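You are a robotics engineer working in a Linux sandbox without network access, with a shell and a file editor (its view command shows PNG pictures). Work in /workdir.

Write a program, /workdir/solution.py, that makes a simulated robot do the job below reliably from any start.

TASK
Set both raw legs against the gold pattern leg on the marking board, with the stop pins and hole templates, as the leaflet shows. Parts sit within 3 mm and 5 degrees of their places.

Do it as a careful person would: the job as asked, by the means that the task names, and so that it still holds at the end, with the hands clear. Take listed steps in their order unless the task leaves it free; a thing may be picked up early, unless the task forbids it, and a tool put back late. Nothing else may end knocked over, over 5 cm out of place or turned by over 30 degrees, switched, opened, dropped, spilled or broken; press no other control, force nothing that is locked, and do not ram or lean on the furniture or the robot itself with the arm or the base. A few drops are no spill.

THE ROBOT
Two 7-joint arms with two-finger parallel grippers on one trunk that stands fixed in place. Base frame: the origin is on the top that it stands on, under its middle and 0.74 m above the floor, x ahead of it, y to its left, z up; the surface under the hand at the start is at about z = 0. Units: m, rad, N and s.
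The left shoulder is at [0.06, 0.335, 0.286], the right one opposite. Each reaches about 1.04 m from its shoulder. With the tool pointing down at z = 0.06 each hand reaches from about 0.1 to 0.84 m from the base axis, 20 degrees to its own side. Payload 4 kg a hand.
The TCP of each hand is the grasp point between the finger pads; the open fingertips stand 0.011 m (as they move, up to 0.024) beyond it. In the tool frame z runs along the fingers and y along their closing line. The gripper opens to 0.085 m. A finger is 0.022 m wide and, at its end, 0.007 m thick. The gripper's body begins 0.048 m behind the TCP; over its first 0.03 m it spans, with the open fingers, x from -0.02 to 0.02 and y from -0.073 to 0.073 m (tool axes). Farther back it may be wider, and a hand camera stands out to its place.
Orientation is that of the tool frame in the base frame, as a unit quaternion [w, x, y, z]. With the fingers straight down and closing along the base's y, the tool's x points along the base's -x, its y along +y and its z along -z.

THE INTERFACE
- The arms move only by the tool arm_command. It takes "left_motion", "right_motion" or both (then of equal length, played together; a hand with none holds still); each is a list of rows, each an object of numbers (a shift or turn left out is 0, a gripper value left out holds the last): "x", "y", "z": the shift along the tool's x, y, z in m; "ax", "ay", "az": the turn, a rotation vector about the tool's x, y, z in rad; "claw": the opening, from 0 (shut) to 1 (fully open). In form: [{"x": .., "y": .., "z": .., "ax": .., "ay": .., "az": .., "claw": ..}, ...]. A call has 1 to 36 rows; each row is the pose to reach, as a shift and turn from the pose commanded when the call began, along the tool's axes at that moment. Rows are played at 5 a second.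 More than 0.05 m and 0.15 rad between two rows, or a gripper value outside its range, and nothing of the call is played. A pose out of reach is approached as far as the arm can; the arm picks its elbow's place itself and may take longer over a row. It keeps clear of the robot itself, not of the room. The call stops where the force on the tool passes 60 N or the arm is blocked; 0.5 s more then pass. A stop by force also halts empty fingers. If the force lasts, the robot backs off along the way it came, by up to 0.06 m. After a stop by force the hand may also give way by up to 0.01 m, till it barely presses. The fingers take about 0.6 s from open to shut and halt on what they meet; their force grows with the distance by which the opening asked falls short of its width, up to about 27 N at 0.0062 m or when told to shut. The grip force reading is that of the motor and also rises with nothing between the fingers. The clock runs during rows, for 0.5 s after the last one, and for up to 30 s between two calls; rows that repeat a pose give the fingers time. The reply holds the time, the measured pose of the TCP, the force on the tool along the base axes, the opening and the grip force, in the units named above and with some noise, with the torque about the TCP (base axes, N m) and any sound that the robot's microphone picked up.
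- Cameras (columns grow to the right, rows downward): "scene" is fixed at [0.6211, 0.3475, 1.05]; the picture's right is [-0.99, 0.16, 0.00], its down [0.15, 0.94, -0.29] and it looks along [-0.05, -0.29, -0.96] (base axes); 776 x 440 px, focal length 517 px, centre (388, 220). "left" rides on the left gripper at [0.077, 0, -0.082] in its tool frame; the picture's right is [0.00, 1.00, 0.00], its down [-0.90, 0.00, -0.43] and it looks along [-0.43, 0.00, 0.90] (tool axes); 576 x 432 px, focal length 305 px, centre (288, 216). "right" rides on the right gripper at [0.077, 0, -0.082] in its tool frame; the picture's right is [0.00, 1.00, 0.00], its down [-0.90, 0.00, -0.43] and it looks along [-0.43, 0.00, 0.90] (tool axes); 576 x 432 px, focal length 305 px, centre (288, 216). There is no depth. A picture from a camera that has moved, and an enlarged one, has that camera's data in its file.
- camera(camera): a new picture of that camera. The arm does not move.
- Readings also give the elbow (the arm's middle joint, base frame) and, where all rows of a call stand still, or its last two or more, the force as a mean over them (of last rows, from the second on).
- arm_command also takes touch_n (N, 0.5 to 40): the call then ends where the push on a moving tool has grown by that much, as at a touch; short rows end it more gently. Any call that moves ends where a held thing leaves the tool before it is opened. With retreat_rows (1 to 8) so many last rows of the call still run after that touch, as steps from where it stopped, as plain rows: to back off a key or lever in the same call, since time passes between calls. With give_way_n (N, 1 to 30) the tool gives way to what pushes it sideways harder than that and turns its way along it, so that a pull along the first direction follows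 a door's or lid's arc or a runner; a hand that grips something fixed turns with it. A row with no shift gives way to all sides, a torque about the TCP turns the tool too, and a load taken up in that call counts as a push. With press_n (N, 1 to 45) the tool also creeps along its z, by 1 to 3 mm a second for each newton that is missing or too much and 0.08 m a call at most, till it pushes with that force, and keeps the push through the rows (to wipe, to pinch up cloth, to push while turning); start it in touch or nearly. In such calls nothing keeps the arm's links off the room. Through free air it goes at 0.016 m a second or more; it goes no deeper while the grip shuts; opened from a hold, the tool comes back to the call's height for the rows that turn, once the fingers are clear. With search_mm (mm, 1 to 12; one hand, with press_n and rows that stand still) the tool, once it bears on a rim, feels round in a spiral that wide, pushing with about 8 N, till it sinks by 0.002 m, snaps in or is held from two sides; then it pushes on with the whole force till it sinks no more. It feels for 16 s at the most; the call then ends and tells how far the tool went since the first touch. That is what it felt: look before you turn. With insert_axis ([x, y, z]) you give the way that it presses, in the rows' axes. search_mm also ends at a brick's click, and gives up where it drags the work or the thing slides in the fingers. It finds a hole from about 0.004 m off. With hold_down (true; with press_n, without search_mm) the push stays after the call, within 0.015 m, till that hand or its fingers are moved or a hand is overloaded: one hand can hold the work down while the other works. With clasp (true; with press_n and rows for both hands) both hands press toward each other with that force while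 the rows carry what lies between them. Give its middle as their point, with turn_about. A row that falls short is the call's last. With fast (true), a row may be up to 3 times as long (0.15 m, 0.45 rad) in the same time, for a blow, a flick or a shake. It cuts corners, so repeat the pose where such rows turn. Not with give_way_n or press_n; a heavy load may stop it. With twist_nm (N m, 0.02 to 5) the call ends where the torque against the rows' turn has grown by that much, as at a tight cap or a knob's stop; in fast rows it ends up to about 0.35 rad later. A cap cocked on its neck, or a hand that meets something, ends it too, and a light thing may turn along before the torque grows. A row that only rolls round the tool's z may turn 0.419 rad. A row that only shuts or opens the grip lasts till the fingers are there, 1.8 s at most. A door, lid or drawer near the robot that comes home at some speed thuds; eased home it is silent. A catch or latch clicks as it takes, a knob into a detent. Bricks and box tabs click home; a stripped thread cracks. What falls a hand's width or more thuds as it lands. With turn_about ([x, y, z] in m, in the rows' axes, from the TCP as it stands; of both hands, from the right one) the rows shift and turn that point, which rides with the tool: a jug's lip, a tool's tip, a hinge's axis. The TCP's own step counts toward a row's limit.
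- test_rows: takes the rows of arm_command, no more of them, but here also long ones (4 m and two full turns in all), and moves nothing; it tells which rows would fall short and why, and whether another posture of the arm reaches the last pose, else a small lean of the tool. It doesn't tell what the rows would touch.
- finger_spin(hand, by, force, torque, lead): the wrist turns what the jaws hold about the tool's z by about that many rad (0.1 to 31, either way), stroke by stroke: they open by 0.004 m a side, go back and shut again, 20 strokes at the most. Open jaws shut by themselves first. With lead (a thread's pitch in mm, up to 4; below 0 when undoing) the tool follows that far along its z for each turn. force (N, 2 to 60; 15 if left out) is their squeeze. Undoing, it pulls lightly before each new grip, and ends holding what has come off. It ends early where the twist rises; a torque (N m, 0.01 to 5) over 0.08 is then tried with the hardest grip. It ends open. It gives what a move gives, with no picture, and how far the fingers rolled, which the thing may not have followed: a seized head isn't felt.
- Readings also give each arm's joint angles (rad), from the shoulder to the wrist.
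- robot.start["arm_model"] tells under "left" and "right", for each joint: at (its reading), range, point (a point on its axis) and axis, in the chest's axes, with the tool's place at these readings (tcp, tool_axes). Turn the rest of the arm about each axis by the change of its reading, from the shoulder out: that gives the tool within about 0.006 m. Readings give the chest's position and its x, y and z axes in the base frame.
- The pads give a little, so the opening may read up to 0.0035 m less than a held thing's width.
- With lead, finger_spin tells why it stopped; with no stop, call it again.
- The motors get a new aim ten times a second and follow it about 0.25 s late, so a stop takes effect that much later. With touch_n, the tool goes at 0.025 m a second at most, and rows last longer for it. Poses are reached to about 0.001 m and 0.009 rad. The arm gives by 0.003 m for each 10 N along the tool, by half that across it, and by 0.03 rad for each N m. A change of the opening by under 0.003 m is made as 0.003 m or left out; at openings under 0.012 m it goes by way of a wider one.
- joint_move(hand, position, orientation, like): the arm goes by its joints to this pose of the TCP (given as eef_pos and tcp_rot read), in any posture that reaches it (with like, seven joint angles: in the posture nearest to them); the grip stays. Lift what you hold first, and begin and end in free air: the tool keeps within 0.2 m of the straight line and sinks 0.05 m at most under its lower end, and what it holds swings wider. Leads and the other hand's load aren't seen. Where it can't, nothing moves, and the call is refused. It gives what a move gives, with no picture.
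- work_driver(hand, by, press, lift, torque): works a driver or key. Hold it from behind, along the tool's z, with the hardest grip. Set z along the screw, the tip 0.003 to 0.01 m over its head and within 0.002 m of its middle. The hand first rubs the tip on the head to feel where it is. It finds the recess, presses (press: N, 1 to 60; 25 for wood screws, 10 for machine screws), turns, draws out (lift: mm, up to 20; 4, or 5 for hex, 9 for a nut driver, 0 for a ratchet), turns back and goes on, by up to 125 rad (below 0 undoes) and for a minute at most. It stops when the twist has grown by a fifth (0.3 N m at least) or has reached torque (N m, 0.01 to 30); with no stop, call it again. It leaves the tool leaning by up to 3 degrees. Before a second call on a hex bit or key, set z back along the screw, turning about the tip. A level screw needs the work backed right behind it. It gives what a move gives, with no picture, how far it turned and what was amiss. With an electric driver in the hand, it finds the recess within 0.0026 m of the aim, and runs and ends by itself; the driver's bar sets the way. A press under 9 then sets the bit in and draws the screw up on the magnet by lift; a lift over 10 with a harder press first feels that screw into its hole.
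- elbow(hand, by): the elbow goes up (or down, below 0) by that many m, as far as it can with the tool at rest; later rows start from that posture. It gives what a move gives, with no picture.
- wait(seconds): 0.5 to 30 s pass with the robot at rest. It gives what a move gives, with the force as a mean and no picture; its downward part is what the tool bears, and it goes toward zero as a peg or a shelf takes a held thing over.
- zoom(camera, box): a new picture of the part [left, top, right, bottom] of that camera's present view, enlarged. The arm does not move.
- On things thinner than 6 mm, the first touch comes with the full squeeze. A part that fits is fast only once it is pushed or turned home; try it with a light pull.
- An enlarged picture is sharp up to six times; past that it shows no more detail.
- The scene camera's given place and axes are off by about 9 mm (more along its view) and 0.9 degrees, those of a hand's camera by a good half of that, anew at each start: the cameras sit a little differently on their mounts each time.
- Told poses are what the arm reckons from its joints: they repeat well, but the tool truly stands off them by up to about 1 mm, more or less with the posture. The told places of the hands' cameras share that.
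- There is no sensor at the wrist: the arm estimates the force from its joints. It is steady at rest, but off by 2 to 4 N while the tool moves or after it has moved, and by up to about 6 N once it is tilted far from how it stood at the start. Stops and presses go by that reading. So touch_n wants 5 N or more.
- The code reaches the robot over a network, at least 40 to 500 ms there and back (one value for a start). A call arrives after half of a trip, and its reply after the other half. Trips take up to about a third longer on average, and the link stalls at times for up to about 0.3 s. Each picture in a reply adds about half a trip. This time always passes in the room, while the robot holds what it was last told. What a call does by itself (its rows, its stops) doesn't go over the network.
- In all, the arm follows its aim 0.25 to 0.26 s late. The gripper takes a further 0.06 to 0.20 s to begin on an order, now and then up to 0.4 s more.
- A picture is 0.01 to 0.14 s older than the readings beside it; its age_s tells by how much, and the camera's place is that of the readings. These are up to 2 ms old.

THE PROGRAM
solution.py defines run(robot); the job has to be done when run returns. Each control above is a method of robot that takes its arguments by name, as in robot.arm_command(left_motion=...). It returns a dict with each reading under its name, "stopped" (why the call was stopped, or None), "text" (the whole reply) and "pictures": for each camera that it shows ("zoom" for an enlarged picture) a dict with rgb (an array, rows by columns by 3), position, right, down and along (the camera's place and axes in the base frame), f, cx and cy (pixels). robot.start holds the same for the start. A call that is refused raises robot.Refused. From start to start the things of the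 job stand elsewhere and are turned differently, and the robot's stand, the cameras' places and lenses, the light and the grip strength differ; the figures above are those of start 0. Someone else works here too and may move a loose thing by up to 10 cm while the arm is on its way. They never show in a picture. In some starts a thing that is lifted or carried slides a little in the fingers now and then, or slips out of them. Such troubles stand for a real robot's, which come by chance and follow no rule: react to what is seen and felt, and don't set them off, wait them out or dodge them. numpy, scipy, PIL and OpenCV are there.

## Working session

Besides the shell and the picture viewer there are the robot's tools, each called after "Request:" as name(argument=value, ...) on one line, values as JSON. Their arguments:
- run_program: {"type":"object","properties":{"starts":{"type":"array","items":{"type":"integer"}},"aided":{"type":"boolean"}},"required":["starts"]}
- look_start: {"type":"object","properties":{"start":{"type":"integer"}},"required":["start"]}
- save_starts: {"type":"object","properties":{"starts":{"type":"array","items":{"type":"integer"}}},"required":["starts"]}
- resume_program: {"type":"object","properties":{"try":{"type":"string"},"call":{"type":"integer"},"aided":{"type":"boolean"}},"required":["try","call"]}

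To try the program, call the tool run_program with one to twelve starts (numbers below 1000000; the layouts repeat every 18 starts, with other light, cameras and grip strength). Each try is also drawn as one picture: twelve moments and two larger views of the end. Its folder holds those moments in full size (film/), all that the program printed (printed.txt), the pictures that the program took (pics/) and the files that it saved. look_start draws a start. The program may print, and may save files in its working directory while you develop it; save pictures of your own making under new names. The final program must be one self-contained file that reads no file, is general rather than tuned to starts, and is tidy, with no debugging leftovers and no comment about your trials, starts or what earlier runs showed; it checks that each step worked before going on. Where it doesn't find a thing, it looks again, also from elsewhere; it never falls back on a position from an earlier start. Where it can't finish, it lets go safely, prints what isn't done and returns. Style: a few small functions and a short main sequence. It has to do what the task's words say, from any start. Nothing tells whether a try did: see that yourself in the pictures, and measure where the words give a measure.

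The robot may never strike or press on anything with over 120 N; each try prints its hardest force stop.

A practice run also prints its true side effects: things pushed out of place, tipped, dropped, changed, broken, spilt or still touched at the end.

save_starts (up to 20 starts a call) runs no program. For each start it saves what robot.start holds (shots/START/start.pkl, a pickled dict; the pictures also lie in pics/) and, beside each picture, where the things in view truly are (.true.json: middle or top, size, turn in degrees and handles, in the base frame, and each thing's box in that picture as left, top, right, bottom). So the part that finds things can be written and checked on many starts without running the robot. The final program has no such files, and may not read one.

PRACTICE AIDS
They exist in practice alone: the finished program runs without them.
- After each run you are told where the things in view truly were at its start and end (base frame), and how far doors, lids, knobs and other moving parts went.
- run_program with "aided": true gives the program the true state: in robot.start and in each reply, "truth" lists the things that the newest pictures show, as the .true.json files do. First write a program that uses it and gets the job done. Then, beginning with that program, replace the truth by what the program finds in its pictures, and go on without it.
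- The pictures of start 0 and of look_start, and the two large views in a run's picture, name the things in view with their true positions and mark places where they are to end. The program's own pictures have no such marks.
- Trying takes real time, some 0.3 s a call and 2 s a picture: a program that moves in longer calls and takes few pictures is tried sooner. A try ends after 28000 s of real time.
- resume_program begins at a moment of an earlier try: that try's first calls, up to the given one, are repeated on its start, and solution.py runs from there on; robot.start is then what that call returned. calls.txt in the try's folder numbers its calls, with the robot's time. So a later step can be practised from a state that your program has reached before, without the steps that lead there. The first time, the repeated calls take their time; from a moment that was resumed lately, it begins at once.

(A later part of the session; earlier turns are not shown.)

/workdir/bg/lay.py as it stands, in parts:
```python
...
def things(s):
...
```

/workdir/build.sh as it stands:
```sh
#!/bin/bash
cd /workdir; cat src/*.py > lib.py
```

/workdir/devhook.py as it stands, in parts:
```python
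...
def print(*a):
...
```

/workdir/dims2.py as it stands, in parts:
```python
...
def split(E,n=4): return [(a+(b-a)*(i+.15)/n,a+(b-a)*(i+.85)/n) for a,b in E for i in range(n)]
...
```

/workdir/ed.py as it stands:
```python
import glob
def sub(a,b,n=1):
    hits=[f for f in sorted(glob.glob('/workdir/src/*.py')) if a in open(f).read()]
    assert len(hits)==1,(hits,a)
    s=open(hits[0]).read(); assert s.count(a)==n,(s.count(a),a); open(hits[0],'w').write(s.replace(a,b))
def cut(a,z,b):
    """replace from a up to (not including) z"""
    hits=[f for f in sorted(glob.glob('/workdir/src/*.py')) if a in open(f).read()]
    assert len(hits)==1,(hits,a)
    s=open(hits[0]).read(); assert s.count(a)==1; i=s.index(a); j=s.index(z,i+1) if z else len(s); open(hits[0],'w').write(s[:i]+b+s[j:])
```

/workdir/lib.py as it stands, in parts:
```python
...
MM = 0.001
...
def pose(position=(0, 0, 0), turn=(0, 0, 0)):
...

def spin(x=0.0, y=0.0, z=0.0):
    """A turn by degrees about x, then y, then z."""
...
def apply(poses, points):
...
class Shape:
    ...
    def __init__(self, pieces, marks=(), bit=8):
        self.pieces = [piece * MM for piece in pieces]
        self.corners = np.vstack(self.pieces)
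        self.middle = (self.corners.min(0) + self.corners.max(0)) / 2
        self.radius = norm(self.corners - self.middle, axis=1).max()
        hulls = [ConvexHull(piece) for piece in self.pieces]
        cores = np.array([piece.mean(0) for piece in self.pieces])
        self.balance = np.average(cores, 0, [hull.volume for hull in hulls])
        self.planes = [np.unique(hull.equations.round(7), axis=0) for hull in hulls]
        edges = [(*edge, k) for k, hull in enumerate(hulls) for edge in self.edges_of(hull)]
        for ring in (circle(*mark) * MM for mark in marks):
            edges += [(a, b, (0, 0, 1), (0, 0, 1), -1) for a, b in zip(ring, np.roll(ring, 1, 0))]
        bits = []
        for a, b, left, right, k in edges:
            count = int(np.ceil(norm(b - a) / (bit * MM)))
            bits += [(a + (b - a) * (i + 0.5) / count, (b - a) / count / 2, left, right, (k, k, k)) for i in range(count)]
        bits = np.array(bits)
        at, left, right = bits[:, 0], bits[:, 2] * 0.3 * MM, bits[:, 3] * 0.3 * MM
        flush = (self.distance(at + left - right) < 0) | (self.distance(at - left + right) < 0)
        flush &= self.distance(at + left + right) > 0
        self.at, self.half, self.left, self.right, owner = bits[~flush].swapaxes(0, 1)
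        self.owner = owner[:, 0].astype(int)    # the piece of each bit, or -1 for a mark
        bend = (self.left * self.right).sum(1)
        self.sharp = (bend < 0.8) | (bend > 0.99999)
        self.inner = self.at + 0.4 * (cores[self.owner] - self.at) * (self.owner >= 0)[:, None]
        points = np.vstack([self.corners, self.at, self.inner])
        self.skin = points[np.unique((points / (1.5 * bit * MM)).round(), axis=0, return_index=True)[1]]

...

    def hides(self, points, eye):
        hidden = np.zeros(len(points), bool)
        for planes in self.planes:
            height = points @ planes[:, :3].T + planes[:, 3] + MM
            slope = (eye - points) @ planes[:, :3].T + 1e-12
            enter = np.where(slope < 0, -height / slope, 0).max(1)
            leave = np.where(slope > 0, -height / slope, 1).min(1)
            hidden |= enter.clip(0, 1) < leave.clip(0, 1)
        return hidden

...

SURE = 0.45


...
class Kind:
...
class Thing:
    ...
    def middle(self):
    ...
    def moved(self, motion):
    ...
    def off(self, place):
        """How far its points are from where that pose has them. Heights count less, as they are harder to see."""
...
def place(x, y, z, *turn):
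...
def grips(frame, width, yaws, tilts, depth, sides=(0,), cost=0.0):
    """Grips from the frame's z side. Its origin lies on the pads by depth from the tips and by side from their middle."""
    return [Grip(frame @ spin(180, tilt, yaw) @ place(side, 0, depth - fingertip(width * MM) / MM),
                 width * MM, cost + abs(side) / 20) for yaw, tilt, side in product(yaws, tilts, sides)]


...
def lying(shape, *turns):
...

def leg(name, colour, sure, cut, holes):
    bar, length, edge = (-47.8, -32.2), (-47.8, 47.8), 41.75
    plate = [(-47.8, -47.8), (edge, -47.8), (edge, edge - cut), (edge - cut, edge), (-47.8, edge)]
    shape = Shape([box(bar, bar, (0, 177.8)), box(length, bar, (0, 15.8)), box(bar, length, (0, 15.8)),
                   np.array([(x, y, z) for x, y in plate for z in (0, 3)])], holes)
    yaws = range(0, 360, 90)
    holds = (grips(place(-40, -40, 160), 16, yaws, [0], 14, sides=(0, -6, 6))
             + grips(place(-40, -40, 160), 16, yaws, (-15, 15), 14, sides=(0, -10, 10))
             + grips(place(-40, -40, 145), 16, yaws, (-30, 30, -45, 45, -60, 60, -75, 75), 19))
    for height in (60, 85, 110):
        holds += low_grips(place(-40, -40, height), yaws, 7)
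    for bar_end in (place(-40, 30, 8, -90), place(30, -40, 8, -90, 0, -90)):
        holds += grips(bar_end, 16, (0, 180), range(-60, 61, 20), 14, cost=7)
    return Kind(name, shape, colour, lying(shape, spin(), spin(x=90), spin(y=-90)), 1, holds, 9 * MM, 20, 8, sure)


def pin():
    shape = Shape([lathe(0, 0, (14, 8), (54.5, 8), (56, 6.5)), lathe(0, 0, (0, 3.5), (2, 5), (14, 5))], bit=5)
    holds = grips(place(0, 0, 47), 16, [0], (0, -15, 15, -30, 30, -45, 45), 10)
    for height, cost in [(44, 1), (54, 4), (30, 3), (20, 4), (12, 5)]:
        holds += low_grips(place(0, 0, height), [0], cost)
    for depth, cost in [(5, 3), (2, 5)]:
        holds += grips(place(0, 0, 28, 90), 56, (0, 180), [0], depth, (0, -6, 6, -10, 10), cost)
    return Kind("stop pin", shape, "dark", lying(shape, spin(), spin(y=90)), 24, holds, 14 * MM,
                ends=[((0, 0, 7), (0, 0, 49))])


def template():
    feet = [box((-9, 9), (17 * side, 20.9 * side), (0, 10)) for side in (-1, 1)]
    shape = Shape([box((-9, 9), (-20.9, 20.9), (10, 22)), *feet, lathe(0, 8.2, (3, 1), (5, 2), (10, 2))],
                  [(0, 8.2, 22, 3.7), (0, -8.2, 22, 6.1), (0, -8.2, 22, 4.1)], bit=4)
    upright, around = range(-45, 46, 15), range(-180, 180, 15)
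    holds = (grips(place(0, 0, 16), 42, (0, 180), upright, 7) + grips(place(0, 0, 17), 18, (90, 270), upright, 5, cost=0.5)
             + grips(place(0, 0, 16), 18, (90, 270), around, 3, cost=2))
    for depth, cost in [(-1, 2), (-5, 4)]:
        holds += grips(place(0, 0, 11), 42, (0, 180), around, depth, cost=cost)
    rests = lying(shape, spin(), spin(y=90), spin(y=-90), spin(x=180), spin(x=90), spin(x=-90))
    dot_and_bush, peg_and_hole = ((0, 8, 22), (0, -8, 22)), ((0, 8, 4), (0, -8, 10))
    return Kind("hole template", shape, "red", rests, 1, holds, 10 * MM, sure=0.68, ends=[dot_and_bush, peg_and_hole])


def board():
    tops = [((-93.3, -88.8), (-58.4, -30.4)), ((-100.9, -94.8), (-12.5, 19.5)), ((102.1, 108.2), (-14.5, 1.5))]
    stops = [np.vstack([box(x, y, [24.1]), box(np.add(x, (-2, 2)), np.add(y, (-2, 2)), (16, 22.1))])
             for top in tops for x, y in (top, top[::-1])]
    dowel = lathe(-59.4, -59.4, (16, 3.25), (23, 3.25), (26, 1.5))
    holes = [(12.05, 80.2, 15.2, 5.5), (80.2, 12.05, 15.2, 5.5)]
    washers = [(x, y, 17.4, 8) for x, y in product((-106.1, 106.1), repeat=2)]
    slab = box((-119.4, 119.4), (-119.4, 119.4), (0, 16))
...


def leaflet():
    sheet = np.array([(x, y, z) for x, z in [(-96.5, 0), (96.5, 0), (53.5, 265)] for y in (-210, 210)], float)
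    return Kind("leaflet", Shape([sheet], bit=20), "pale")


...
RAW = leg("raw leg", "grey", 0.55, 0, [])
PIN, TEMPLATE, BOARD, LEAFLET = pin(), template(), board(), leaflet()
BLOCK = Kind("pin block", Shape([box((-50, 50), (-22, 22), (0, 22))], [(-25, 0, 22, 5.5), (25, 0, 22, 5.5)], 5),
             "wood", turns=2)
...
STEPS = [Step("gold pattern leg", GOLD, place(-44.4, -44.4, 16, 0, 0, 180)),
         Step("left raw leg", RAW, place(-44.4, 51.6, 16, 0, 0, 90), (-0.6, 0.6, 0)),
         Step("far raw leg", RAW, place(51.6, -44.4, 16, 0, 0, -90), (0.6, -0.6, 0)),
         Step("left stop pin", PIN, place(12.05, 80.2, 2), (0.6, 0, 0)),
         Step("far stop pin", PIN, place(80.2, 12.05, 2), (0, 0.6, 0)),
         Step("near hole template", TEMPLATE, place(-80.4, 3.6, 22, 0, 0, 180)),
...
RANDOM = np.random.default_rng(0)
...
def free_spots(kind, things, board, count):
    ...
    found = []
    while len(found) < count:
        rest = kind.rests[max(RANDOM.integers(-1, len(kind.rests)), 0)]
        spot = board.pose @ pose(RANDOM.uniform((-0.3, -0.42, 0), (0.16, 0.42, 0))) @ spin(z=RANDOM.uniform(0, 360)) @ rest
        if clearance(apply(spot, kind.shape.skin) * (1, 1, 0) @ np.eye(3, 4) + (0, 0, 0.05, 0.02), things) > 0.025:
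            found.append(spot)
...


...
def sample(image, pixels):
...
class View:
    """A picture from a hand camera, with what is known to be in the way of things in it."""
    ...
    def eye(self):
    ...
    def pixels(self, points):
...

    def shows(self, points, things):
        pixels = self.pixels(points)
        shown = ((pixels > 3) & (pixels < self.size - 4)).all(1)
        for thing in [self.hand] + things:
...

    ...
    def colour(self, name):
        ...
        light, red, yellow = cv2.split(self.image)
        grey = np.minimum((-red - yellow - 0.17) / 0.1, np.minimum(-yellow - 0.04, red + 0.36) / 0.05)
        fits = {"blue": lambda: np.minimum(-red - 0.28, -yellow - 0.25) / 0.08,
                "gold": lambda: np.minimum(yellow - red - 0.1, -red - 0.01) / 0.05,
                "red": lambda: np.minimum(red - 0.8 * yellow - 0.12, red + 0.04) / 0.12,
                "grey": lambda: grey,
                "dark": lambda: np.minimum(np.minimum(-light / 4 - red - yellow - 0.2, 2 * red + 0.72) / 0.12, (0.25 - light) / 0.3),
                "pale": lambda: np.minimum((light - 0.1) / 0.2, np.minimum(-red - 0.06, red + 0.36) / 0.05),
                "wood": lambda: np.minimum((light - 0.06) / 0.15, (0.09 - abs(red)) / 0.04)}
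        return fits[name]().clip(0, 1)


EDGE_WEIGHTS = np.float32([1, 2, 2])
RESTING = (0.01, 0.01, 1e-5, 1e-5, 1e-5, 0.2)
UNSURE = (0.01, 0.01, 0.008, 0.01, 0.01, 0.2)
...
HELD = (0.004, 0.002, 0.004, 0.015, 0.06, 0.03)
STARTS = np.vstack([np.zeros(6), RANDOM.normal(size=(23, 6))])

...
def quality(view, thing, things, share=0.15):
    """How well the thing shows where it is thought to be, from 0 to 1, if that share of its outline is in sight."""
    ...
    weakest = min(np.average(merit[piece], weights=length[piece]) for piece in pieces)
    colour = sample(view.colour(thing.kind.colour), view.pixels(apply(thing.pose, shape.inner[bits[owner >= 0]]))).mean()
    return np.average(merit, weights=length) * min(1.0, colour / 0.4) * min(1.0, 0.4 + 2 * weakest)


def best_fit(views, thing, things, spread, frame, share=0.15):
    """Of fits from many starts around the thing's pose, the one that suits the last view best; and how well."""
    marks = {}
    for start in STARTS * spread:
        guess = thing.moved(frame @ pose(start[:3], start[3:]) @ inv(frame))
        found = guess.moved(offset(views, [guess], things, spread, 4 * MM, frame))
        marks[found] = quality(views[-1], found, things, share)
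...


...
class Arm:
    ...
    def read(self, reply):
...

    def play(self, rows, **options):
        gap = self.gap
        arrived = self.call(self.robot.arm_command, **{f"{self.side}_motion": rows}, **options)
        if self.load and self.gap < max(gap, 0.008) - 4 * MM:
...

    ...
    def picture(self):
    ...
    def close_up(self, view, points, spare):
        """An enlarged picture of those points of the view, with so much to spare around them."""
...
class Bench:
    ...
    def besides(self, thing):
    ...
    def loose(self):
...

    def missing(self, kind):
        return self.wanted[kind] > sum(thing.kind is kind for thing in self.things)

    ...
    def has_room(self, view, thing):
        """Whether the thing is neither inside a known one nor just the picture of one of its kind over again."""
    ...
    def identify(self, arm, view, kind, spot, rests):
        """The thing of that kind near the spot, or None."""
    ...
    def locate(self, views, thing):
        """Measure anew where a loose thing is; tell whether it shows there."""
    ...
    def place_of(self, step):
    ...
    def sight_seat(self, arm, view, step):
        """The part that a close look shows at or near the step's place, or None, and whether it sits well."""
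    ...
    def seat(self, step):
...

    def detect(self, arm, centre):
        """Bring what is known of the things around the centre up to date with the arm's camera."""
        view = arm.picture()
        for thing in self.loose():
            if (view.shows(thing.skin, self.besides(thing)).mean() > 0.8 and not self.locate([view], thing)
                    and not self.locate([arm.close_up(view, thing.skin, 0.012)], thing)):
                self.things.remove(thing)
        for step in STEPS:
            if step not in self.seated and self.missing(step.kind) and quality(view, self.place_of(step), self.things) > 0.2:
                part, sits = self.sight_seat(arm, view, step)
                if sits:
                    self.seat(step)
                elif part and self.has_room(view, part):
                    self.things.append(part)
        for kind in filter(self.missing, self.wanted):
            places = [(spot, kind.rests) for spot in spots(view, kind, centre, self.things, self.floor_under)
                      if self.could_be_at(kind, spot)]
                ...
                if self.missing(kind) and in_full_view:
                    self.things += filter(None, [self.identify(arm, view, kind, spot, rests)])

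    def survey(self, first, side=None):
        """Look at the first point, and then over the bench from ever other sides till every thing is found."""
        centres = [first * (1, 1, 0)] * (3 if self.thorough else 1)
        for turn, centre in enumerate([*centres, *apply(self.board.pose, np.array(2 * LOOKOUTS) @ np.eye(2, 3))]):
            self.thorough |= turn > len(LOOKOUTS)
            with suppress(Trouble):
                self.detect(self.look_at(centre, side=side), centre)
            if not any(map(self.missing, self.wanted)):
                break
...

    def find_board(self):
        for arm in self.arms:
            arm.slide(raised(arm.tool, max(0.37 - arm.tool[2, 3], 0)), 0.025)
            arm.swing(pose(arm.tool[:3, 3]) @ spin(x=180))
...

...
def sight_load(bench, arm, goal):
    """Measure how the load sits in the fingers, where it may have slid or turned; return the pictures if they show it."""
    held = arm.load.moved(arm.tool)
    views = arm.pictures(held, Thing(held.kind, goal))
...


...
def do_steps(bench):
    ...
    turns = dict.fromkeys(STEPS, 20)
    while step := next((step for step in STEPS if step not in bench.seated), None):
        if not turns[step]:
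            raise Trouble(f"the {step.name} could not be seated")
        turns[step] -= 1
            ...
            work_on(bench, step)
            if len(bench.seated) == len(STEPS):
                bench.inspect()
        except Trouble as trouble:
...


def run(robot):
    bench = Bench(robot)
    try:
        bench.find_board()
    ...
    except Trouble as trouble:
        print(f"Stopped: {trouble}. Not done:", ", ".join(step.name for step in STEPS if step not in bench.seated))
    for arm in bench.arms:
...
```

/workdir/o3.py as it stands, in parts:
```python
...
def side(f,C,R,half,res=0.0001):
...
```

```bash
cd /workdir && cat > tidy1.py <<'EOF'
from ed import sub
sub('''            bits += [(a + (b - a) * (i + 0.5) / count, (b - a) / count / 2, left, right, (k, k, k)) for i in range(count)]
''','''            half = (b - a) / count / 2
            bits += [(a + (b - a) * (i + 0.5) / count, half, left, right, (k, k, k)) for i in range(count)]
''')
sub('''    """Grips from the frame's z side. Its origin lies on the pads by depth from the tips and by side from their middle."""
''','''    """Grips from the frame's z side, with its origin on the pads: by depth from the tips, by side from the middle."""
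''')
sub('''    holds = (grips(place(0, 0, 16), 42, (0, 180), upright, 7) + grips(place(0, 0, 17), 18, (90, 270), upright, 5, cost=0.5)
''','''    holds = (grips(place(0, 0, 16), 42, (0, 180), upright, 7)
             + grips(place(0, 0, 17), 18, (90, 270), upright, 5, cost=0.5)
''')
sub('''        spot = board.pose @ pose(RANDOM.uniform((-0.3, -0.42, 0), (0.16, 0.42, 0))) @ spin(z=RANDOM.uniform(0, 360)) @ rest
''','''        position = RANDOM.uniform((-0.3, -0.42, 0), (0.16, 0.42, 0))
        spot = board.pose @ pose(position) @ spin(z=RANDOM.uniform(0, 360)) @ rest
''')
sub('''        grey = np.minimum((-red - yellow - 0.17) / 0.1, np.minimum(-yellow - 0.04, red + 0.36) / 0.05)
        fits = {"blue": lambda: np.minimum(-red - 0.28, -yellow - 0.25) / 0.08,
                "gold": lambda: np.minimum(yellow - red - 0.1, -red - 0.01) / 0.05,
                "red": lambda: np.minimum(red - 0.8 * yellow - 0.12, red + 0.04) / 0.12,
                "grey": lambda: grey,
                "dark": lambda: np.minimum(np.minimum(-light / 4 - red - yellow - 0.2, 2 * red + 0.72) / 0.12, (0.25 - light) / 0.3),
                "pale": lambda: np.minimum((light - 0.1) / 0.2, np.minimum(-red - 0.06, red + 0.36) / 0.05),
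                "wood": lambda: np.minimum((light - 0.06) / 0.15, (0.09 - abs(red)) / 0.04)}
        return fits[name]().clip(0, 1)
''','''        margins = {
            "blue": lambda: [(-red - 0.28) / 0.08, (-yellow - 0.25) / 0.08],
            "gold": lambda: [(yellow - red - 0.1) / 0.05, (-red - 0.01) / 0.05],
            "red": lambda: [(red - 0.8 * yellow - 0.12) / 0.12, (red + 0.04) / 0.12],
            "grey": lambda: [(-red - yellow - 0.17) / 0.1, (-yellow - 0.04) / 0.05, (red + 0.36) / 0.05],
            "dark": lambda: [(-light / 4 - red - yellow - 0.2) / 0.12, (red + 0.36) / 0.06, (0.25 - light) / 0.3],
            "pale": lambda: [(light - 0.1) / 0.2, (-red - 0.06) / 0.05, (red + 0.36) / 0.05],
            "wood": lambda: [(light - 0.06) / 0.15, (0.09 - abs(red)) / 0.04]}
        return np.min(margins[name](), axis=0).clip(0, 1)
''')
sub('''    colour = sample(view.colour(thing.kind.colour), view.pixels(apply(thing.pose, shape.inner[bits[owner >= 0]]))).mean()
''','''    faces = apply(thing.pose, shape.inner[bits[owner >= 0]])
    colour = sample(view.colour(thing.kind.colour), view.pixels(faces)).mean()
''')
sub('''    def detect(self, arm, centre):
        """Bring what is known of the things around the centre up to date with the arm's camera."""
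        view = arm.picture()
        for thing in self.loose():
            if (view.shows(thing.skin, self.besides(thing)).mean() > 0.8 and not self.locate([view], thing)
                    and not self.locate([arm.close_up(view, thing.skin, 0.012)], thing)):
                self.things.remove(thing)
        for step in STEPS:
            if step not in self.seated and self.missing(step.kind) and quality(view, self.place_of(step), self.things) > 0.2:
                part, sits = self.sight_seat(arm, view, step)
                if sits:
                    self.seat(step)
                elif part and self.has_room(view, part):
                    self.things.append(part)
        for kind in filter(self.missing, self.wanted):
''','''    def forget_moved(self, arm, view):
        """Measure the loose things that are in sight anew, and forget those that are no longer there."""
        for thing in self.loose():
            if (view.shows(thing.skin, self.besides(thing)).mean() > 0.8 and not self.locate([view], thing)
                    and not self.locate([arm.close_up(view, thing.skin, 0.012)], thing)):
                self.things.remove(thing)

    def search_seats(self, arm, view):
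        """Look for missing parts in and on the empty seats."""
        for step in self.to_do():
            if self.missing(step.kind) and quality(view, self.place_of(step), self.things) > 0.2:
                part, sits = self.sight_seat(arm, view, step)
                if sits:
                    self.seat(step)
                elif part and self.has_room(view, part):
                    self.things.append(part)

    def search_bench(self, arm, view, centre):
        """Look for missing things around the centre, and for pins in the pin block."""
        for kind in filter(self.missing, self.wanted):
''')
sub('''                    self.things += filter(None, [self.identify(arm, view, kind, spot, rests)])

''','''                    self.things += filter(None, [self.identify(arm, view, kind, spot, rests)])

    def detect(self, arm, centre):
        """Bring what is known of the things around the centre up to date with the arm's camera."""
        view = arm.picture()
        self.forget_moved(arm, view)
        self.search_seats(arm, view)
        self.search_bench(arm, view, centre)

''')
sub('''    def missing(self, kind):
''','''    def to_do(self):
        return [step for step in STEPS if step not in self.seated]

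    def missing(self, kind):
''')
sub('''    while step := next((step for step in STEPS if step not in bench.seated), None):
        if not turns[step]:
''','''    while bench.to_do():
        step = bench.to_do()[0]
        if not turns[step]:
''')
sub('''            if len(bench.seated) == len(STEPS):
''','''            if not bench.to_do():
''')
sub('''", ".join(step.name for step in STEPS if step not in bench.seated))''','''", ".join(step.name for step in bench.to_do()))''')
sub('''    """Measure how the load sits in the fingers, where it may have slid or turned; return the pictures if they show it."""
''','''    """Measure how the load sits in the fingers, as it may have slid or turned; return the pictures if they show it."""
''')
sub('''    return Kind(name, shape, colour, lying(shape, spin(), spin(x=90), spin(y=-90)), 1, holds, 9 * MM, 20, 8, sure)
''','''    rests = lying(shape, spin(), spin(x=90), spin(y=-90))
    return Kind(name, shape, colour, rests, grips=holds, sink=9 * MM, lean=20, weight=8, sure=sure)
''')
sub('''    return Kind("stop pin", shape, "dark", lying(shape, spin(), spin(y=90)), 24, holds, 14 * MM,
                ends=[((0, 0, 7), (0, 0, 49))])
''','''    rests, shank_and_head = lying(shape, spin(), spin(y=90)), ((0, 0, 7), (0, 0, 49))
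    return Kind("stop pin", shape, "dark", rests, turns=24, grips=holds, sink=14 * MM, ends=[shank_and_head])
''')
sub('''    return Kind("hole template", shape, "red", rests, 1, holds, 10 * MM, sure=0.68, ends=[dot_and_bush, peg_and_hole])
''','''    return Kind("hole template", shape, "red", rests, grips=holds, sink=10 * MM, sure=0.68,
                ends=[dot_and_bush, peg_and_hole])
''')
sub('''def leg(name, colour, sure, cut, holes):
''','''def leg(name, colour, sure, cut, holes):
    """A post on two bars and a plate, whose free corner may be cut off. It stands on the plate."""
''')
sub('''def pin():
''','''def pin():
    """A tall head on a short shank."""
''')
sub('''def template():
''','''def template():
    """A saddle that sits astride a bar of the pattern leg, with a peg for the bar's hole."""
''')
sub('''def board():
''','''def board():
    """A slab with fixed stops, a dowel for the pattern leg and two holes for the stop pins."""
''')
sub('''def leaflet():
''','''def leaflet():
    """The room that the leaflet and its prop take up."""
''')
sub('''    def hides(self, points, eye):
''','''    def hides(self, points, eye):
        """Whether the shape lies between each point and the eye."""
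''')
sub('''    def shows(self, points, things):
''','''    def shows(self, points, things):
        """Whether each point is in the picture and hidden by neither the hand nor the things."""
''')
sub('''    def play(self, rows, **options):
''','''    def play(self, rows, **options):
        """Play the rows and check that the load is still there; tell whether nothing stopped the hand."""
''')
sub('''    def find_board(self):
''','''    def find_board(self):
        """Raise both hands and look for the board, by which all other things are sought."""
''')
sub('''def run(robot):
''','''def run(robot):
    """Find the board and the parts, seat the parts in the leaflet's order, and take the hands away."""
''')
sub('''SURE = 0.45
''','''SURE = 0.45                         # how well a thing has to show in a picture to count as seen
''')
sub('''RESTING = (0.01,''','''# How far a thing may be from where it is thought to be: three shifts and three turns.
RESTING = (0.01,''')
sub('''STARTS = np.vstack''','''SCATTER = np.vstack''')
sub('''    for start in STARTS * spread:
        guess = thing.moved(frame @ pose(start[:3], start[3:]) @ inv(frame))
''','''    for change in SCATTER * spread:
        guess = thing.moved(frame @ pose(change[:3], change[3:]) @ inv(frame))
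''')
sub('''Of fits from many starts around the thing's pose''','''Of fits from many guesses around the thing's pose''')
EOF
python3 tidy1.py && awk 'length > 120 {print FILENAME": "FNR": "length}' src/*.py; ./build.sh; cat devhook.py | head -80
python3 - <<'EOF'
import ast,collections
src=open('/workdir/lib.py').read()
t=ast.parse(src)
loads=collections.Counter(); defs=collections.Counter()
for n in ast.walk(t):
    if isinstance(n,ast.Name):
        (loads if isinstance(n.ctx,ast.Load) else defs)[n.id]+=1
    elif isinstance(n,ast.Attribute):
        (loads if isinstance(n.ctx,ast.Load) else defs)[n.attr]+=1
    elif isinstance(n,(ast.FunctionDef,ast.ClassDef)): defs[n.name]+=1
    elif isinstance(n,ast.alias): defs[(n.asname or n.name)]+=1
print([d for d in defs if not loads[d]])
for f in ast.walk(t):
    if isinstance(f,ast.FunctionDef):
        l={n.id for n in ast.walk(f) if isinstance(n,ast.Name) and isinstance(n.ctx,ast.Load)}
        s={n.id for n in ast.walk(f) if isinstance(n,ast.Name) and isinstance(n.ctx,ast.Store)}|{a.arg for a in f.args.args}
        if s-l-{'_','self'}: print(f.name,s-l)
EOF
```

```text
# ==== DEV
import pickle as _pk, time as _time, traceback as _tb
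np.set_printoptions(precision=3,suppress=True,linewidth=200)
_log=open("log.txt","w") if __name__!="solution" else None
_print=print
def print(*a):
    _print(*a,file=_log,flush=True)
    if len(a)==1 and ': ' in a[0] or str(a[0]).startswith('Stopped'): _print(*a)
_n=[0]; _G=[0]; _B=[]; _calls=[0]
_hv=hand_in_view
def hand_in_view(g): _G[0]=g; return _hv(g)
_vi=View.__init__
def _init(self,picture,mount,wood,hand):
    _vi(self,picture,mount,wood,hand); _n[0]+=1; self.n=_n[0]; self.rgb=picture['rgb']; _calls[0]+=1
    cv2.imwrite('p%03d.jpg'%self.n,picture['rgb'][:,:,::-1],[1,95])
    b=_B[0]
    _pk.dump(dict(pic={k:v for k,v in picture.items() if k!='rgb'},mount=mount,wood=wood,tool=hand.pose,gap=_G[0],truth=_T[0],things=[(t.kind.name,t.pose) for t in b.things],
      load=[(a.load.kind.name,a.tool@a.load.pose) for a in b.arms if a.load]),open('p%03d.pk'%self.n,'wb'))
View.__init__=_init
_bi=Bench.__init__
_T=[None]
class _Rob:
    def __init__(s,r): s.r=r
    def __getattr__(s,n):
        f=getattr(s.r,n)
        if n not in ('camera','zoom'): return f
        def g(**k):
            r=f(**k); _T[0]=r.get('truth') or _T[0]; return r
        return g
def _binit(self,robot): _bi(self,_Rob(robot)); _B.append(self)
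def _tru(th):
    T=_T[0]; T=T.get('things',[]) if isinstance(T,dict) else T
    c=[t for t in T or [] if t['name']==th.kind.name and 'centre' in t]
    if not c: return ''
    t=min(c,key=lambda t:norm(t['centre']-th.middle)); e=(th.middle-t['centre'])*1000
    return '[%s err %s y%.0f t%.0f]'%('TRUE' if norm(e)<9 else 'FALSE',e.round(0),t.get('yaw',0),t.get('tilt',0))
Bench.__init__=_binit
def _desc(th):
    p=th.pose; return '%s %s yaw %.1f tilt %.1f'%(th.kind.name,(th.middle*1000).round(1),np.degrees(np.arctan2(p[1,0],p[0,0])),np.degrees(np.arccos(min(1,p[2,2]))))
def _d(a,b,m):
    return '%s mm %s deg'%(((apply(b,m)-apply(a,m))[0]*1000).round(1),np.degrees(turn_of(b@inv(a))).round(1))
_q=quality; _Q=[]; _FITS=[]
def quality(view,thing,things,*a):
    q=_q(view,thing,things,*a); _Q.append((q,view.n,thing)); _FITS.append((view.n,thing.kind.name,thing.pose.copy(),q)); return q
def _qs(): return ' '.join('p%d:%.2f'%(n,max(q for q,m,_ in _Q if m==n)) for n in sorted({m for _,m,_ in _Q}))
def _wrap(owner,name,after,before=None):
    f=getattr(owner,name) if owner else globals()[name]
    def g(*a,**k):
        _Q.clear(); t=_time.process_time(); s=before(*a) if before else None
        try: r=f(*a,**k)
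        except Trouble as e: print('  !!',name,e,_qs()); raise
        after(r,s,_time.process_time()-t,*a,**k); return r
    if owner: setattr(owner,name,g)
    else: globals()[name]=g
def _ident(r,s,t,self,arm,view,kind,spot,rests):
    b=max(_Q,key=lambda e:e[0]) if _Q else None
    print('    identify',kind.name,(spot*1000).round(),'p%d/%d'%(view.n,_n[0]),'OK '+_desc(r)+_tru(r) if r else 'no',np.round(sorted([e[0] for e in _Q])[::-1][:4],2))
_wrap(Bench,'identify',_ident)
_wrap(Bench,'locate',lambda r,s,t,self,views,th: print('    locate','ok' if r else 'LOST',_desc(th),_d(s,th.pose,th.kind.shape.middle),_qs(),_tru(th)),lambda self,v,th:th.pose.copy())
_wrap(Bench,'travel',lambda r,s,t,self,arm,*g: print('  travel',arm.side,(arm.tool[:3,3]*1000).round(),'tilt %.0f'%np.degrees(np.arccos(min(1,-arm.tool[2,2]))),'elbow %.0f'%(1000*norm(arm.elbow-posture(arm.shoulder,arm.tool[None])[1][0])),'j',np.round(arm.last[arm.side+'_joint angles'],1),'t',arm.last['time'],'call',_calls[0],'cpu %.1f'%t))
_wrap(Bench,'calibrate',lambda r,s,t,self,arm,h: print("calib",arm.side,(arm.mount[:3,3]*1000).round(1),(turn_of(arm.mount)*1000).round(1),_desc(self.board),'wood',arm.wood.round(2)))
_rd=Arm.read
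def _read(self,reply): self.last=reply; return _rd(self,reply)
Arm.read=_read
def _call(self,control,**a):
    try: reply=control(**a)
    except self.robot.Refused as e: print('    REFUSED',e); return False
    was=self.tool; _calls[0]+=1; self.read(reply); s=self.side; self.parked=False
    if 'like' in a:
        d=difference(pose(a['position'],Rotation.from_quat(np.roll(a['orientation'],-1)).as_rotvec()),self.tool); dj=np.abs(np.subtract(a['like'],reply[s+'_joint angles'])).max()
        if d[0]>0.006 or d[1]>0.04 or dj>0.3: print('      SWING off #%d'%_calls[0],np.round(d,3),np.round(a['like'],2),reply[s+'_joint angles'])
    if s+'_motion' in a:
        r=a[s+'_motion'][-1]; aim=was@pose([r.get(k,0) for k in 'xyz'],[r.get(k,0) for k in ('ax','ay','az')]); d=difference(aim,self.tool)
        if not reply['stopped'] and (d[0]>0.006 or d[1]>0.04): print('      SHORT #%d'%_calls[0],np.round(d,3),'j',reply[s+'_joint angles'],'model',posture(self.shoulder,aim[None])[0][0].round(2),reply['text'][:200].replace('\n',' '))
    if reply['stopped'] or 'touch_n' in a or 'press_n' in a or 'claw' in a.get(s+'_motion',[{}])[0]:
        print('      #%d'%_calls[0],(self.tool[:3,3]*1000).round(1),'F',reply[s+'_force'],'gap %.1f'%(self.gap*1000),'STOP '+reply['stopped'] if reply['stopped'] else '')
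    for l in reply['text'].split('\n'):
        if 'sound' in l.lower() or 'heard' in l.lower(): print('      SOUND',l)
['run', 'gaussian_filter1d', '__init__', '_']
```

```bash
cd /workdir && python3 - <<'EOF'
from ed import sub
sub('from scipy.ndimage import gaussian_filter1d\n','')
EOF
./build.sh && cp lib.py solution.py && python3 -c "import solution; print('ok')" && wc -l solution.py && OMP_NUM_THREADS=1 python3 - <<'EOF'
# the tidied code must compute what the last tried code did
import glob,types,sys,pickle,numpy as np,cv2
def load(name,d):
    m=types.ModuleType(name); sys.modules[name]=m
    exec(''.join(open(f).read() for f in sorted(glob.glob(d+'/*.py'))),m.__dict__); return m
a=load('old','src_ok029'); b=load('new','src')
for k in 'GOLD RAW PIN TEMPLATE BOARD LEAFLET BLOCK'.split():
    x,y=getattr(a,k),getattr(b,k)
    assert np.allclose(x.shape.at,y.shape.at) and np.allclose(x.shape.half,y.shape.half)
    for f in 'name colour turns sink lean weight sure ends'.split(): assert getattr(x,f)==getattr(y,f),(k,f)
    assert len(x.grips)==len(y.grips) and np.allclose(x.rests,y.rests)
f=sorted(glob.glob('runs/029_start55/p0*.pk'))[5]
d=pickle.load(open(f,'rb')); pic=dict(d['pic'],rgb=cv2.imread(f[:-2]+'jpg')[:,:,::-1])
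va,vb=[m.View(pic,d['mount'],d['wood'],None) for m in (a,b)]
for c in 'blue gold red grey dark pale wood'.split(): print(c,abs(va.colour(c)-vb.colour(c)).max(),vb.colour(c).dtype)
EOF
```

```text
ok
1428 solution.py
blue 0.0 float32
gold 0.0 float32
red 0.0 float32
grey 0.0 float32
dark 0.0 float32
pale 0.0 float32
wood 0.0 float32
```

Request:
run_program(starts=[72,73,74,75,76,77,78,79,80,81,82,83])

```text
start 72: the program ran to its end; ended at 1178 s after 668 calls; force stops 0; side effects: none; picture: runs/030_start72/film.png
truly, at the start (base frame, m): gold pattern leg middle [0.347, -0.12, 0.089], turned 76.0 degrees; raw leg middle [0.805, -0.059, 0.089], turned 178.0 degrees; stop pin middle [0.444, 0.151, 0.028], turned -88.0 degrees; hole template middle [0.368, 0.289, 0.011], turned 71.0 degrees; raw leg middle [0.965, -0.093, 0.089], turned -127.0 degrees; stop pin middle [0.332, 0.19, 0.028], turned 48.0 degrees; hole template middle [0.204, 0.074, 0.011], turned -106.0 degrees; leaflet middle [0.59, -0.311, 0.133], turned 178.0 degrees; pin block middle [0.32, 0.07, 0.011], turned -180.0 degrees
truly, at the end (base frame, m): gold pattern leg middle [0.51, 0.05, 0.105], turned 90.0 degrees; raw leg middle [0.607, 0.051, 0.105], turned 0.0 degrees; stop pin middle [0.635, -0.007, 0.03], turned -85.0 degrees; hole template middle [0.559, 0.087, 0.033], turned 90.0 degrees; raw leg middle [0.509, -0.047, 0.105], turned -180.0 degrees; stop pin middle [0.567, -0.075, 0.03], turned 33.0 degrees; hole template middle [0.474, 0.001, 0.033], turned 0.0 degrees
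Trying again: there is no free way
Trying again: the hole template slipped out of the fingers

start 73: the program ran to its end; ended at 1323 s after 787 calls; force stops 0; side effects: none; picture: runs/030_start73/film.png
truly, at the start (base frame, m): gold pattern leg middle [0.392, -0.224, 0.089], turned 179.0 degrees; raw leg middle [0.274, 0.261, 0.089], turned 173.0 degrees; stop pin middle [0.109, -0.084, 0.028], turned -47.0 degrees; hole template middle [0.286, -0.369, 0.011], turned 123.0 degrees; raw leg middle [0.427, 0.309, 0.089], turned 174.0 degrees; stop pin middle [0.121, -0.234, 0.028], turned 68.0 degrees; hole template middle [0.436, -0.322, 0.011], turned -48.0 degrees; leaflet middle [0.613, 0.134, 0.133], turned -84.0 degrees; pin block middle [0.28, -0.23, 0.011], turned -90.0 degrees
truly, at the end (base frame, m): gold pattern leg middle [0.3, -0.04, 0.105], turned -180.0 degrees; raw leg middle [0.299, 0.057, 0.105], turned 90.0 degrees; stop pin middle [0.357, 0.085, 0.03], turned -7.0 degrees; hole template middle [0.263, 0.008, 0.033], turned 180.0 degrees; raw leg middle [0.396, -0.04, 0.105], turned -90.0 degrees; stop pin middle [0.425, 0.017, 0.03], turned 59.0 degrees; hole template middle [0.348, -0.076, 0.033], turned 90.0 degrees
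Trying again: the raw leg is not where it was
Trying again: the raw leg slipped out of the fingers
Trying again: the stop pin slipped out of the fingers
Trying again: the stop pin slipped out of the fingers

start 74: the program ran to its end; ended at 1204 s after 684 calls; force stops 0; side effects: none; picture: runs/030_start74/film.png
truly, at the start (base frame, m): gold pattern leg middle [0.425, -0.398, 0.089], turned -138.0 degrees; raw leg middle [0.415, -0.005, 0.089], turned -145.0 degrees; stop pin middle [0.18, -0.426, 0.028], turned -127.0 degrees; raw leg middle [0.265, 0.247, 0.089], turned 74.0 degrees; stop pin middle [0.369, -0.53, 0.028], turned 33.0 degrees; hole template middle [0.416, -0.517, 0.011], turned 36.0 degrees; leaflet middle [0.609, -0.179, 0.133], turned -89.0 degrees
truly, at the end (base frame, m): gold pattern leg middle [0.249, -0.241, 0.105], turned -180.0 degrees; raw leg middle [0.249, -0.145, 0.105], turned 90.0 degrees; stop pin middle [0.307, -0.115, 0.03], turned -139.0 degrees; hole template middle [0.298, -0.277, 0.033], turned 90.0 degrees; raw leg middle [0.347, -0.24, 0.105], turned -90.0 degrees; stop pin middle [0.375, -0.184, 0.03], turned 32.0 degrees; hole template middle [0.214, -0.193, 0.033], turned -180.0 degrees
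Trying again: the hole template slipped out of the fingers
Trying again: the hole template slipped out of the fingers

start 75: the program ran to its end; ended at 885 s after 521 calls; force stops 0; side effects: none; picture: runs/030_start75/film.png
truly, at the start (base frame, m): gold pattern leg middle [0.411, -0.384, 0.089], turned -86.0 degrees; raw leg middle [0.199, 0.15, 0.089], turned 107.0 degrees; stop pin middle [0.194, -0.216, 0.028], turned -51.0 degrees; hole template middle [0.177, -0.359, 0.011], turned 99.0 degrees; raw leg middle [0.385, 0.37, 0.089], turned 24.0 degrees; stop pin middle [0.259, -0.432, 0.028], turned -59.0 degrees; hole template middle [0.273, -0.494, 0.011], turned 52.0 degrees; leaflet middle [0.61, -0.087, 0.133], turned -103.0 degrees; pin block middle [0.28, -0.33, 0.011], turned -90.0 degrees
truly, at the end (base frame, m): gold pattern leg middle [0.3, -0.14, 0.105], turned -180.0 degrees; raw leg middle [0.299, -0.044, 0.105], turned 90.0 degrees; stop pin middle [0.357, -0.015, 0.03], turned -53.0 degrees; hole template middle [0.348, -0.176, 0.033], turned 90.0 degrees; raw leg middle [0.397, -0.141, 0.105], turned -90.0 degrees; stop pin middle [0.425, -0.083, 0.03], turned -60.0 degrees; hole template middle [0.263, -0.092, 0.033], turned -178.0 degrees

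start 76: the program ran to its end; ended at 1258 s after 599 calls; force stops 0; side effects: none; picture: runs/030_start76/film.png
truly, at the start (base frame, m): gold pattern leg middle [0.438, -0.398, 0.089], turned -65.0 degrees; raw leg middle [0.351, 0.07, 0.089], turned -108.0 degrees; stop pin middle [0.347, -0.342, 0.028], turned 120.0 degrees; hole template middle [0.138, -0.455, 0.011], turned -76.0 degrees; raw leg middle [0.493, 0.194, 0.089], turned -88.0 degrees; stop pin middle [0.219, -0.359, 0.028], turned 149.0 degrees; hole template middle [0.47, -0.533, 0.011], turned -41.0 degrees; leaflet middle [0.652, -0.138, 0.133], turned -94.0 degrees; pin block middle [0.28, -0.38, 0.011], turned -90.0 degrees
truly, at the end (base frame, m): gold pattern leg middle [0.3, -0.19, 0.105], turned -180.0 degrees; raw leg middle [0.299, -0.094, 0.105], turned 91.0 degrees; stop pin middle [0.357, -0.065, 0.03], turned 107.0 degrees; hole template middle [0.349, -0.227, 0.033], turned 90.0 degrees; raw leg middle [0.397, -0.191, 0.105], turned -90.0 degrees; stop pin middle [0.425, -0.133, 0.03], turned 141.0 degrees; hole template middle [0.263, -0.142, 0.033], turned 180.0 degrees

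start 77: the program ran to its end; ended at 1287 s after 625 calls; force stops 0; side effects: none; picture: runs/030_start77/film.png
truly, at the start (base frame, m): gold pattern leg middle [0.278, -0.124, 0.089], turned -22.0 degrees; raw leg middle [0.76, 0.017, 0.089], turned -83.0 degrees; stop pin middle [0.468, 0.156, 0.028], turned -106.0 degrees; hole template middle [0.118, -0.045, 0.011], turned -76.0 degrees; raw leg middle [0.887, -0.171, 0.089], turned -132.0 degrees; stop pin middle [0.331, 0.189, 0.028], turned 89.0 degrees; hole template middle [0.146, 0.072, 0.011], turned 147.0 degrees; leaflet middle [0.563, -0.319, 0.133], turned -176.0 degrees; pin block middle [0.27, 0.02, 0.011], turned -180.0 degrees
truly, at the end (base frame, m): gold pattern leg middle [0.459, 0.0, 0.105], turned 90.0 degrees; raw leg middle [0.557, 0.001, 0.105], turned 0.0 degrees; stop pin middle [0.517, -0.125, 0.03], turned 165.0 degrees; hole template middle [0.423, -0.048, 0.033], turned 0.0 degrees; raw leg middle [0.459, -0.096, 0.105], turned -180.0 degrees; stop pin middle [0.585, -0.057, 0.03], turned 88.0 degrees; hole template middle [0.508, 0.037, 0.033], turned 90.0 degrees
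Trying again: the raw leg slipped out of the fingers
Trying again: the stop pin slipped out of the fingers
Trying again: the hole template slipped out of the fingers

start 78: the program ran to its end; ended at 1295 s after 748 calls; force stops 0; side effects: none; picture: runs/030_start78/film.png
truly, at the start (base frame, m): gold pattern leg middle [0.432, -0.35, 0.089], turned -18.0 degrees; raw leg middle [0.177, 0.06, 0.089], turned 14.0 degrees; stop pin middle [0.245, -0.439, 0.028], turned 159.0 degrees; hole template middle [0.191, -0.445, 0.011], turned 170.0 degrees; raw leg middle [0.391, 0.143, 0.089], turned 38.0 degrees; stop pin middle [0.324, -0.441, 0.036], turned -97.0 degrees; hole template middle [0.374, -0.56, 0.011], turned 110.0 degrees; pin block middle [0.327, -0.416, 0.011], turned -97.0 degrees; leaflet middle [0.608, -0.146, 0.133], turned -90.0 degrees
truly, at the end (base frame, m): gold pattern leg middle [0.249, -0.191, 0.105], turned -180.0 degrees; raw leg middle [0.25, -0.094, 0.105], turned 90.0 degrees; stop pin middle [0.375, -0.133, 0.03], turned 151.0 degrees; hole template middle [0.213, -0.143, 0.033], turned 180.0 degrees; raw leg middle [0.347, -0.191, 0.105], turned -90.0 degrees; hole template middle [0.298, -0.226, 0.033], turned 90.0 degrees
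Trying again: the stop pin slipped out of the fingers
Trying again: the hole template slipped out of the fingers

start 79: the program ran to its end; ended at 1144 s after 634 calls; force stops 0; side effects: none; picture: runs/030_start79/film.png
truly, at the start (base frame, m): gold pattern leg middle [0.434, -0.224, 0.089], turned 14.0 degrees; raw leg middle [0.397, 0.175, 0.089], turned -163.0 degrees; stop pin middle [0.25, -0.189, 0.028], turned 111.0 degrees; hole template middle [0.139, -0.434, 0.011], turned 23.0 degrees; raw leg middle [0.4, 0.337, 0.089], turned 89.0 degrees; stop pin middle [0.154, -0.279, 0.028], turned -127.0 degrees; hole template middle [0.304, -0.445, 0.011], turned -24.0 degrees; leaflet middle [0.609, -0.033, 0.133], turned -90.0 degrees; pin block middle [0.23, -0.28, 0.011], turned -90.0 degrees
truly, at the end (base frame, m): gold pattern leg middle [0.249, -0.09, 0.105], turned 180.0 degrees; raw leg middle [0.25, 0.007, 0.105], turned 90.0 degrees; stop pin middle [0.307, 0.035, 0.03], turned 121.0 degrees; hole template middle [0.298, -0.127, 0.033], turned 89.0 degrees; raw leg middle [0.346, -0.091, 0.105], turned -90.0 degrees; stop pin middle [0.375, -0.033, 0.03], turned -132.0 degrees; hole template middle [0.213, -0.041, 0.033], turned 179.0 degrees
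Trying again: the raw leg is not where it was
Trying again: the stop pin slipped out of the fingers

start 80: the program ran to its end; ended at 1229 s after 677 calls; force stops 0; side effects: none; picture: runs/030_start80/film.png
truly, at the start (base frame, m): gold pattern leg middle [0.5, -0.335, 0.089], turned -104.0 degrees; raw leg middle [0.35, 0.182, 0.089], turned -41.0 degrees; stop pin middle [0.345, -0.201, 0.028], turned 133.0 degrees; hole template middle [0.307, -0.408, 0.011], turned 52.0 degrees; raw leg middle [0.458, 0.403, 0.089], turned -23.0 degrees; stop pin middle [0.373, -0.245, 0.028], turned 178.0 degrees; hole template middle [0.354, -0.299, 0.011], turned 58.0 degrees; pin block middle [0.28, -0.28, 0.011], turned -90.0 degrees; leaflet middle [0.635, -0.028, 0.133], turned -94.0 degrees
truly, at the end (base frame, m): gold pattern leg middle [0.3, -0.091, 0.105], turned 180.0 degrees; raw leg middle [0.3, 0.006, 0.105], turned 90.0 degrees; stop pin middle [0.356, 0.035, 0.03], turned 137.0 degrees; hole template middle [0.347, -0.127, 0.033], turned 90.0 degrees; raw leg middle [0.396, -0.091, 0.105], turned -90.0 degrees; stop pin middle [0.425, -0.034, 0.03], turned -64.0 degrees; hole template middle [0.263, -0.042, 0.033], turned -179.0 degrees
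Trying again: the fingers did not get to the stop pin
Trying again: the fingers did not get to the stop pin
Trying again: the hole template is not where it was
Trying again: the hole template is not where it was

start 81: the program ran to its end; ended at 1160 s after 659 calls; force stops 0; side effects: none; picture: runs/030_start81/film.png
truly, at the start (base frame, m): gold pattern leg middle [0.445, -0.246, 0.089], turned 171.0 degrees; raw leg middle [0.303, 0.221, 0.089], turned -94.0 degrees; stop pin middle [0.166, -0.187, 0.028], turned -57.0 degrees; hole template middle [0.286, -0.358, 0.011], turned -62.0 degrees; raw leg middle [0.498, 0.332, 0.089], turned -64.0 degrees; stop pin middle [0.278, -0.314, 0.008], turned -11.0 degrees; hole template middle [0.486, -0.363, 0.011], turned 28.0 degrees; leaflet middle [0.652, 0.006, 0.133], turned -86.0 degrees; pin block middle [0.308, -0.227, 0.011], turned -98.0 degrees
truly, at the end (base frame, m): gold pattern leg middle [0.3, -0.041, 0.105], turned -180.0 degrees; raw leg middle [0.299, 0.056, 0.105], turned 90.0 degrees; stop pin middle [0.357, 0.085, 0.03], turned -54.0 degrees; hole template middle [0.349, -0.077, 0.033], turned 89.0 degrees; raw leg middle [0.397, -0.04, 0.105], turned -90.0 degrees; stop pin middle [0.425, 0.017, 0.03], turned -88.0 degrees; hole template middle [0.263, 0.008, 0.033], turned -180.0 degrees

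start 82: the program ran to its end; ended at 889 s after 560 calls; force stops 0; side effects: none; picture: runs/030_start82/film.png
truly, at the start (base frame, m): gold pattern leg middle [0.461, -0.115, 0.089], turned -141.0 degrees; raw leg middle [0.447, 0.359, 0.089], turned 76.0 degrees; stop pin middle [0.231, -0.095, 0.028], turned -113.0 degrees; hole template middle [0.397, -0.242, 0.011], turned -83.0 degrees; raw leg middle [0.188, 0.417, 0.089], turned 130.0 degrees; stop pin middle [0.091, -0.171, 0.028], turned -142.0 degrees; hole template middle [0.326, -0.301, 0.011], turned 179.0 degrees; leaflet middle [0.648, 0.151, 0.133], turned -89.0 degrees; pin block middle [0.28, -0.13, 0.011], turned -90.0 degrees
truly, at the end (base frame, m): gold pattern leg middle [0.3, 0.06, 0.105], turned 180.0 degrees; raw leg middle [0.3, 0.156, 0.105], turned 90.0 degrees; stop pin middle [0.357, 0.185, 0.03], turned -91.0 degrees; hole template middle [0.265, 0.108, 0.033], turned 180.0 degrees; raw leg middle [0.397, 0.059, 0.105], turned -90.0 degrees; stop pin middle [0.425, 0.116, 0.03], turned -139.0 degrees; hole template middle [0.348, 0.023, 0.033], turned 89.0 degrees
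Trying again: the raw leg is not where it was
Trying again: the raw leg is not where it was

start 83: the program ran to its end; ended at 1400 s after 868 calls; force stops 0; side effects: none; picture: runs/030_start83/film.png
truly, at the start (base frame, m): gold pattern leg middle [0.414, -0.449, 0.089], turned 141.0 degrees; raw leg middle [0.295, -0.035, 0.089], turned -95.0 degrees; stop pin middle [0.291, -0.437, 0.028], turned 93.0 degrees; raw leg middle [0.303, 0.248, 0.089], turned 94.0 degrees; stop pin middle [0.144, -0.362, 0.028], turned 101.0 degrees; hole template middle [0.434, -0.567, 0.011], turned 81.0 degrees; leaflet middle [0.548, -0.131, 0.133], turned -91.0 degrees; pin block middle [0.23, -0.48, 0.011], turned -90.0 degrees
truly, at the end (base frame, m): gold pattern leg middle [0.25, -0.291, 0.105], turned -180.0 degrees; raw leg middle [0.249, -0.194, 0.105], turned 90.0 degrees; stop pin middle [0.375, -0.233, 0.03], turned -71.0 degrees; hole template middle [0.299, -0.328, 0.033], turned 88.0 degrees; raw leg middle [0.347, -0.29, 0.105], turned -90.0 degrees; stop pin middle [0.307, -0.165, 0.03], turned 143.0 degrees; hole template middle [0.214, -0.243, 0.033], turned -180.0 degrees
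Trying again: the stop pin is not where it was
Trying again: the stop pin is not where it was
Trying again: the hole template slipped out of the fingers
```

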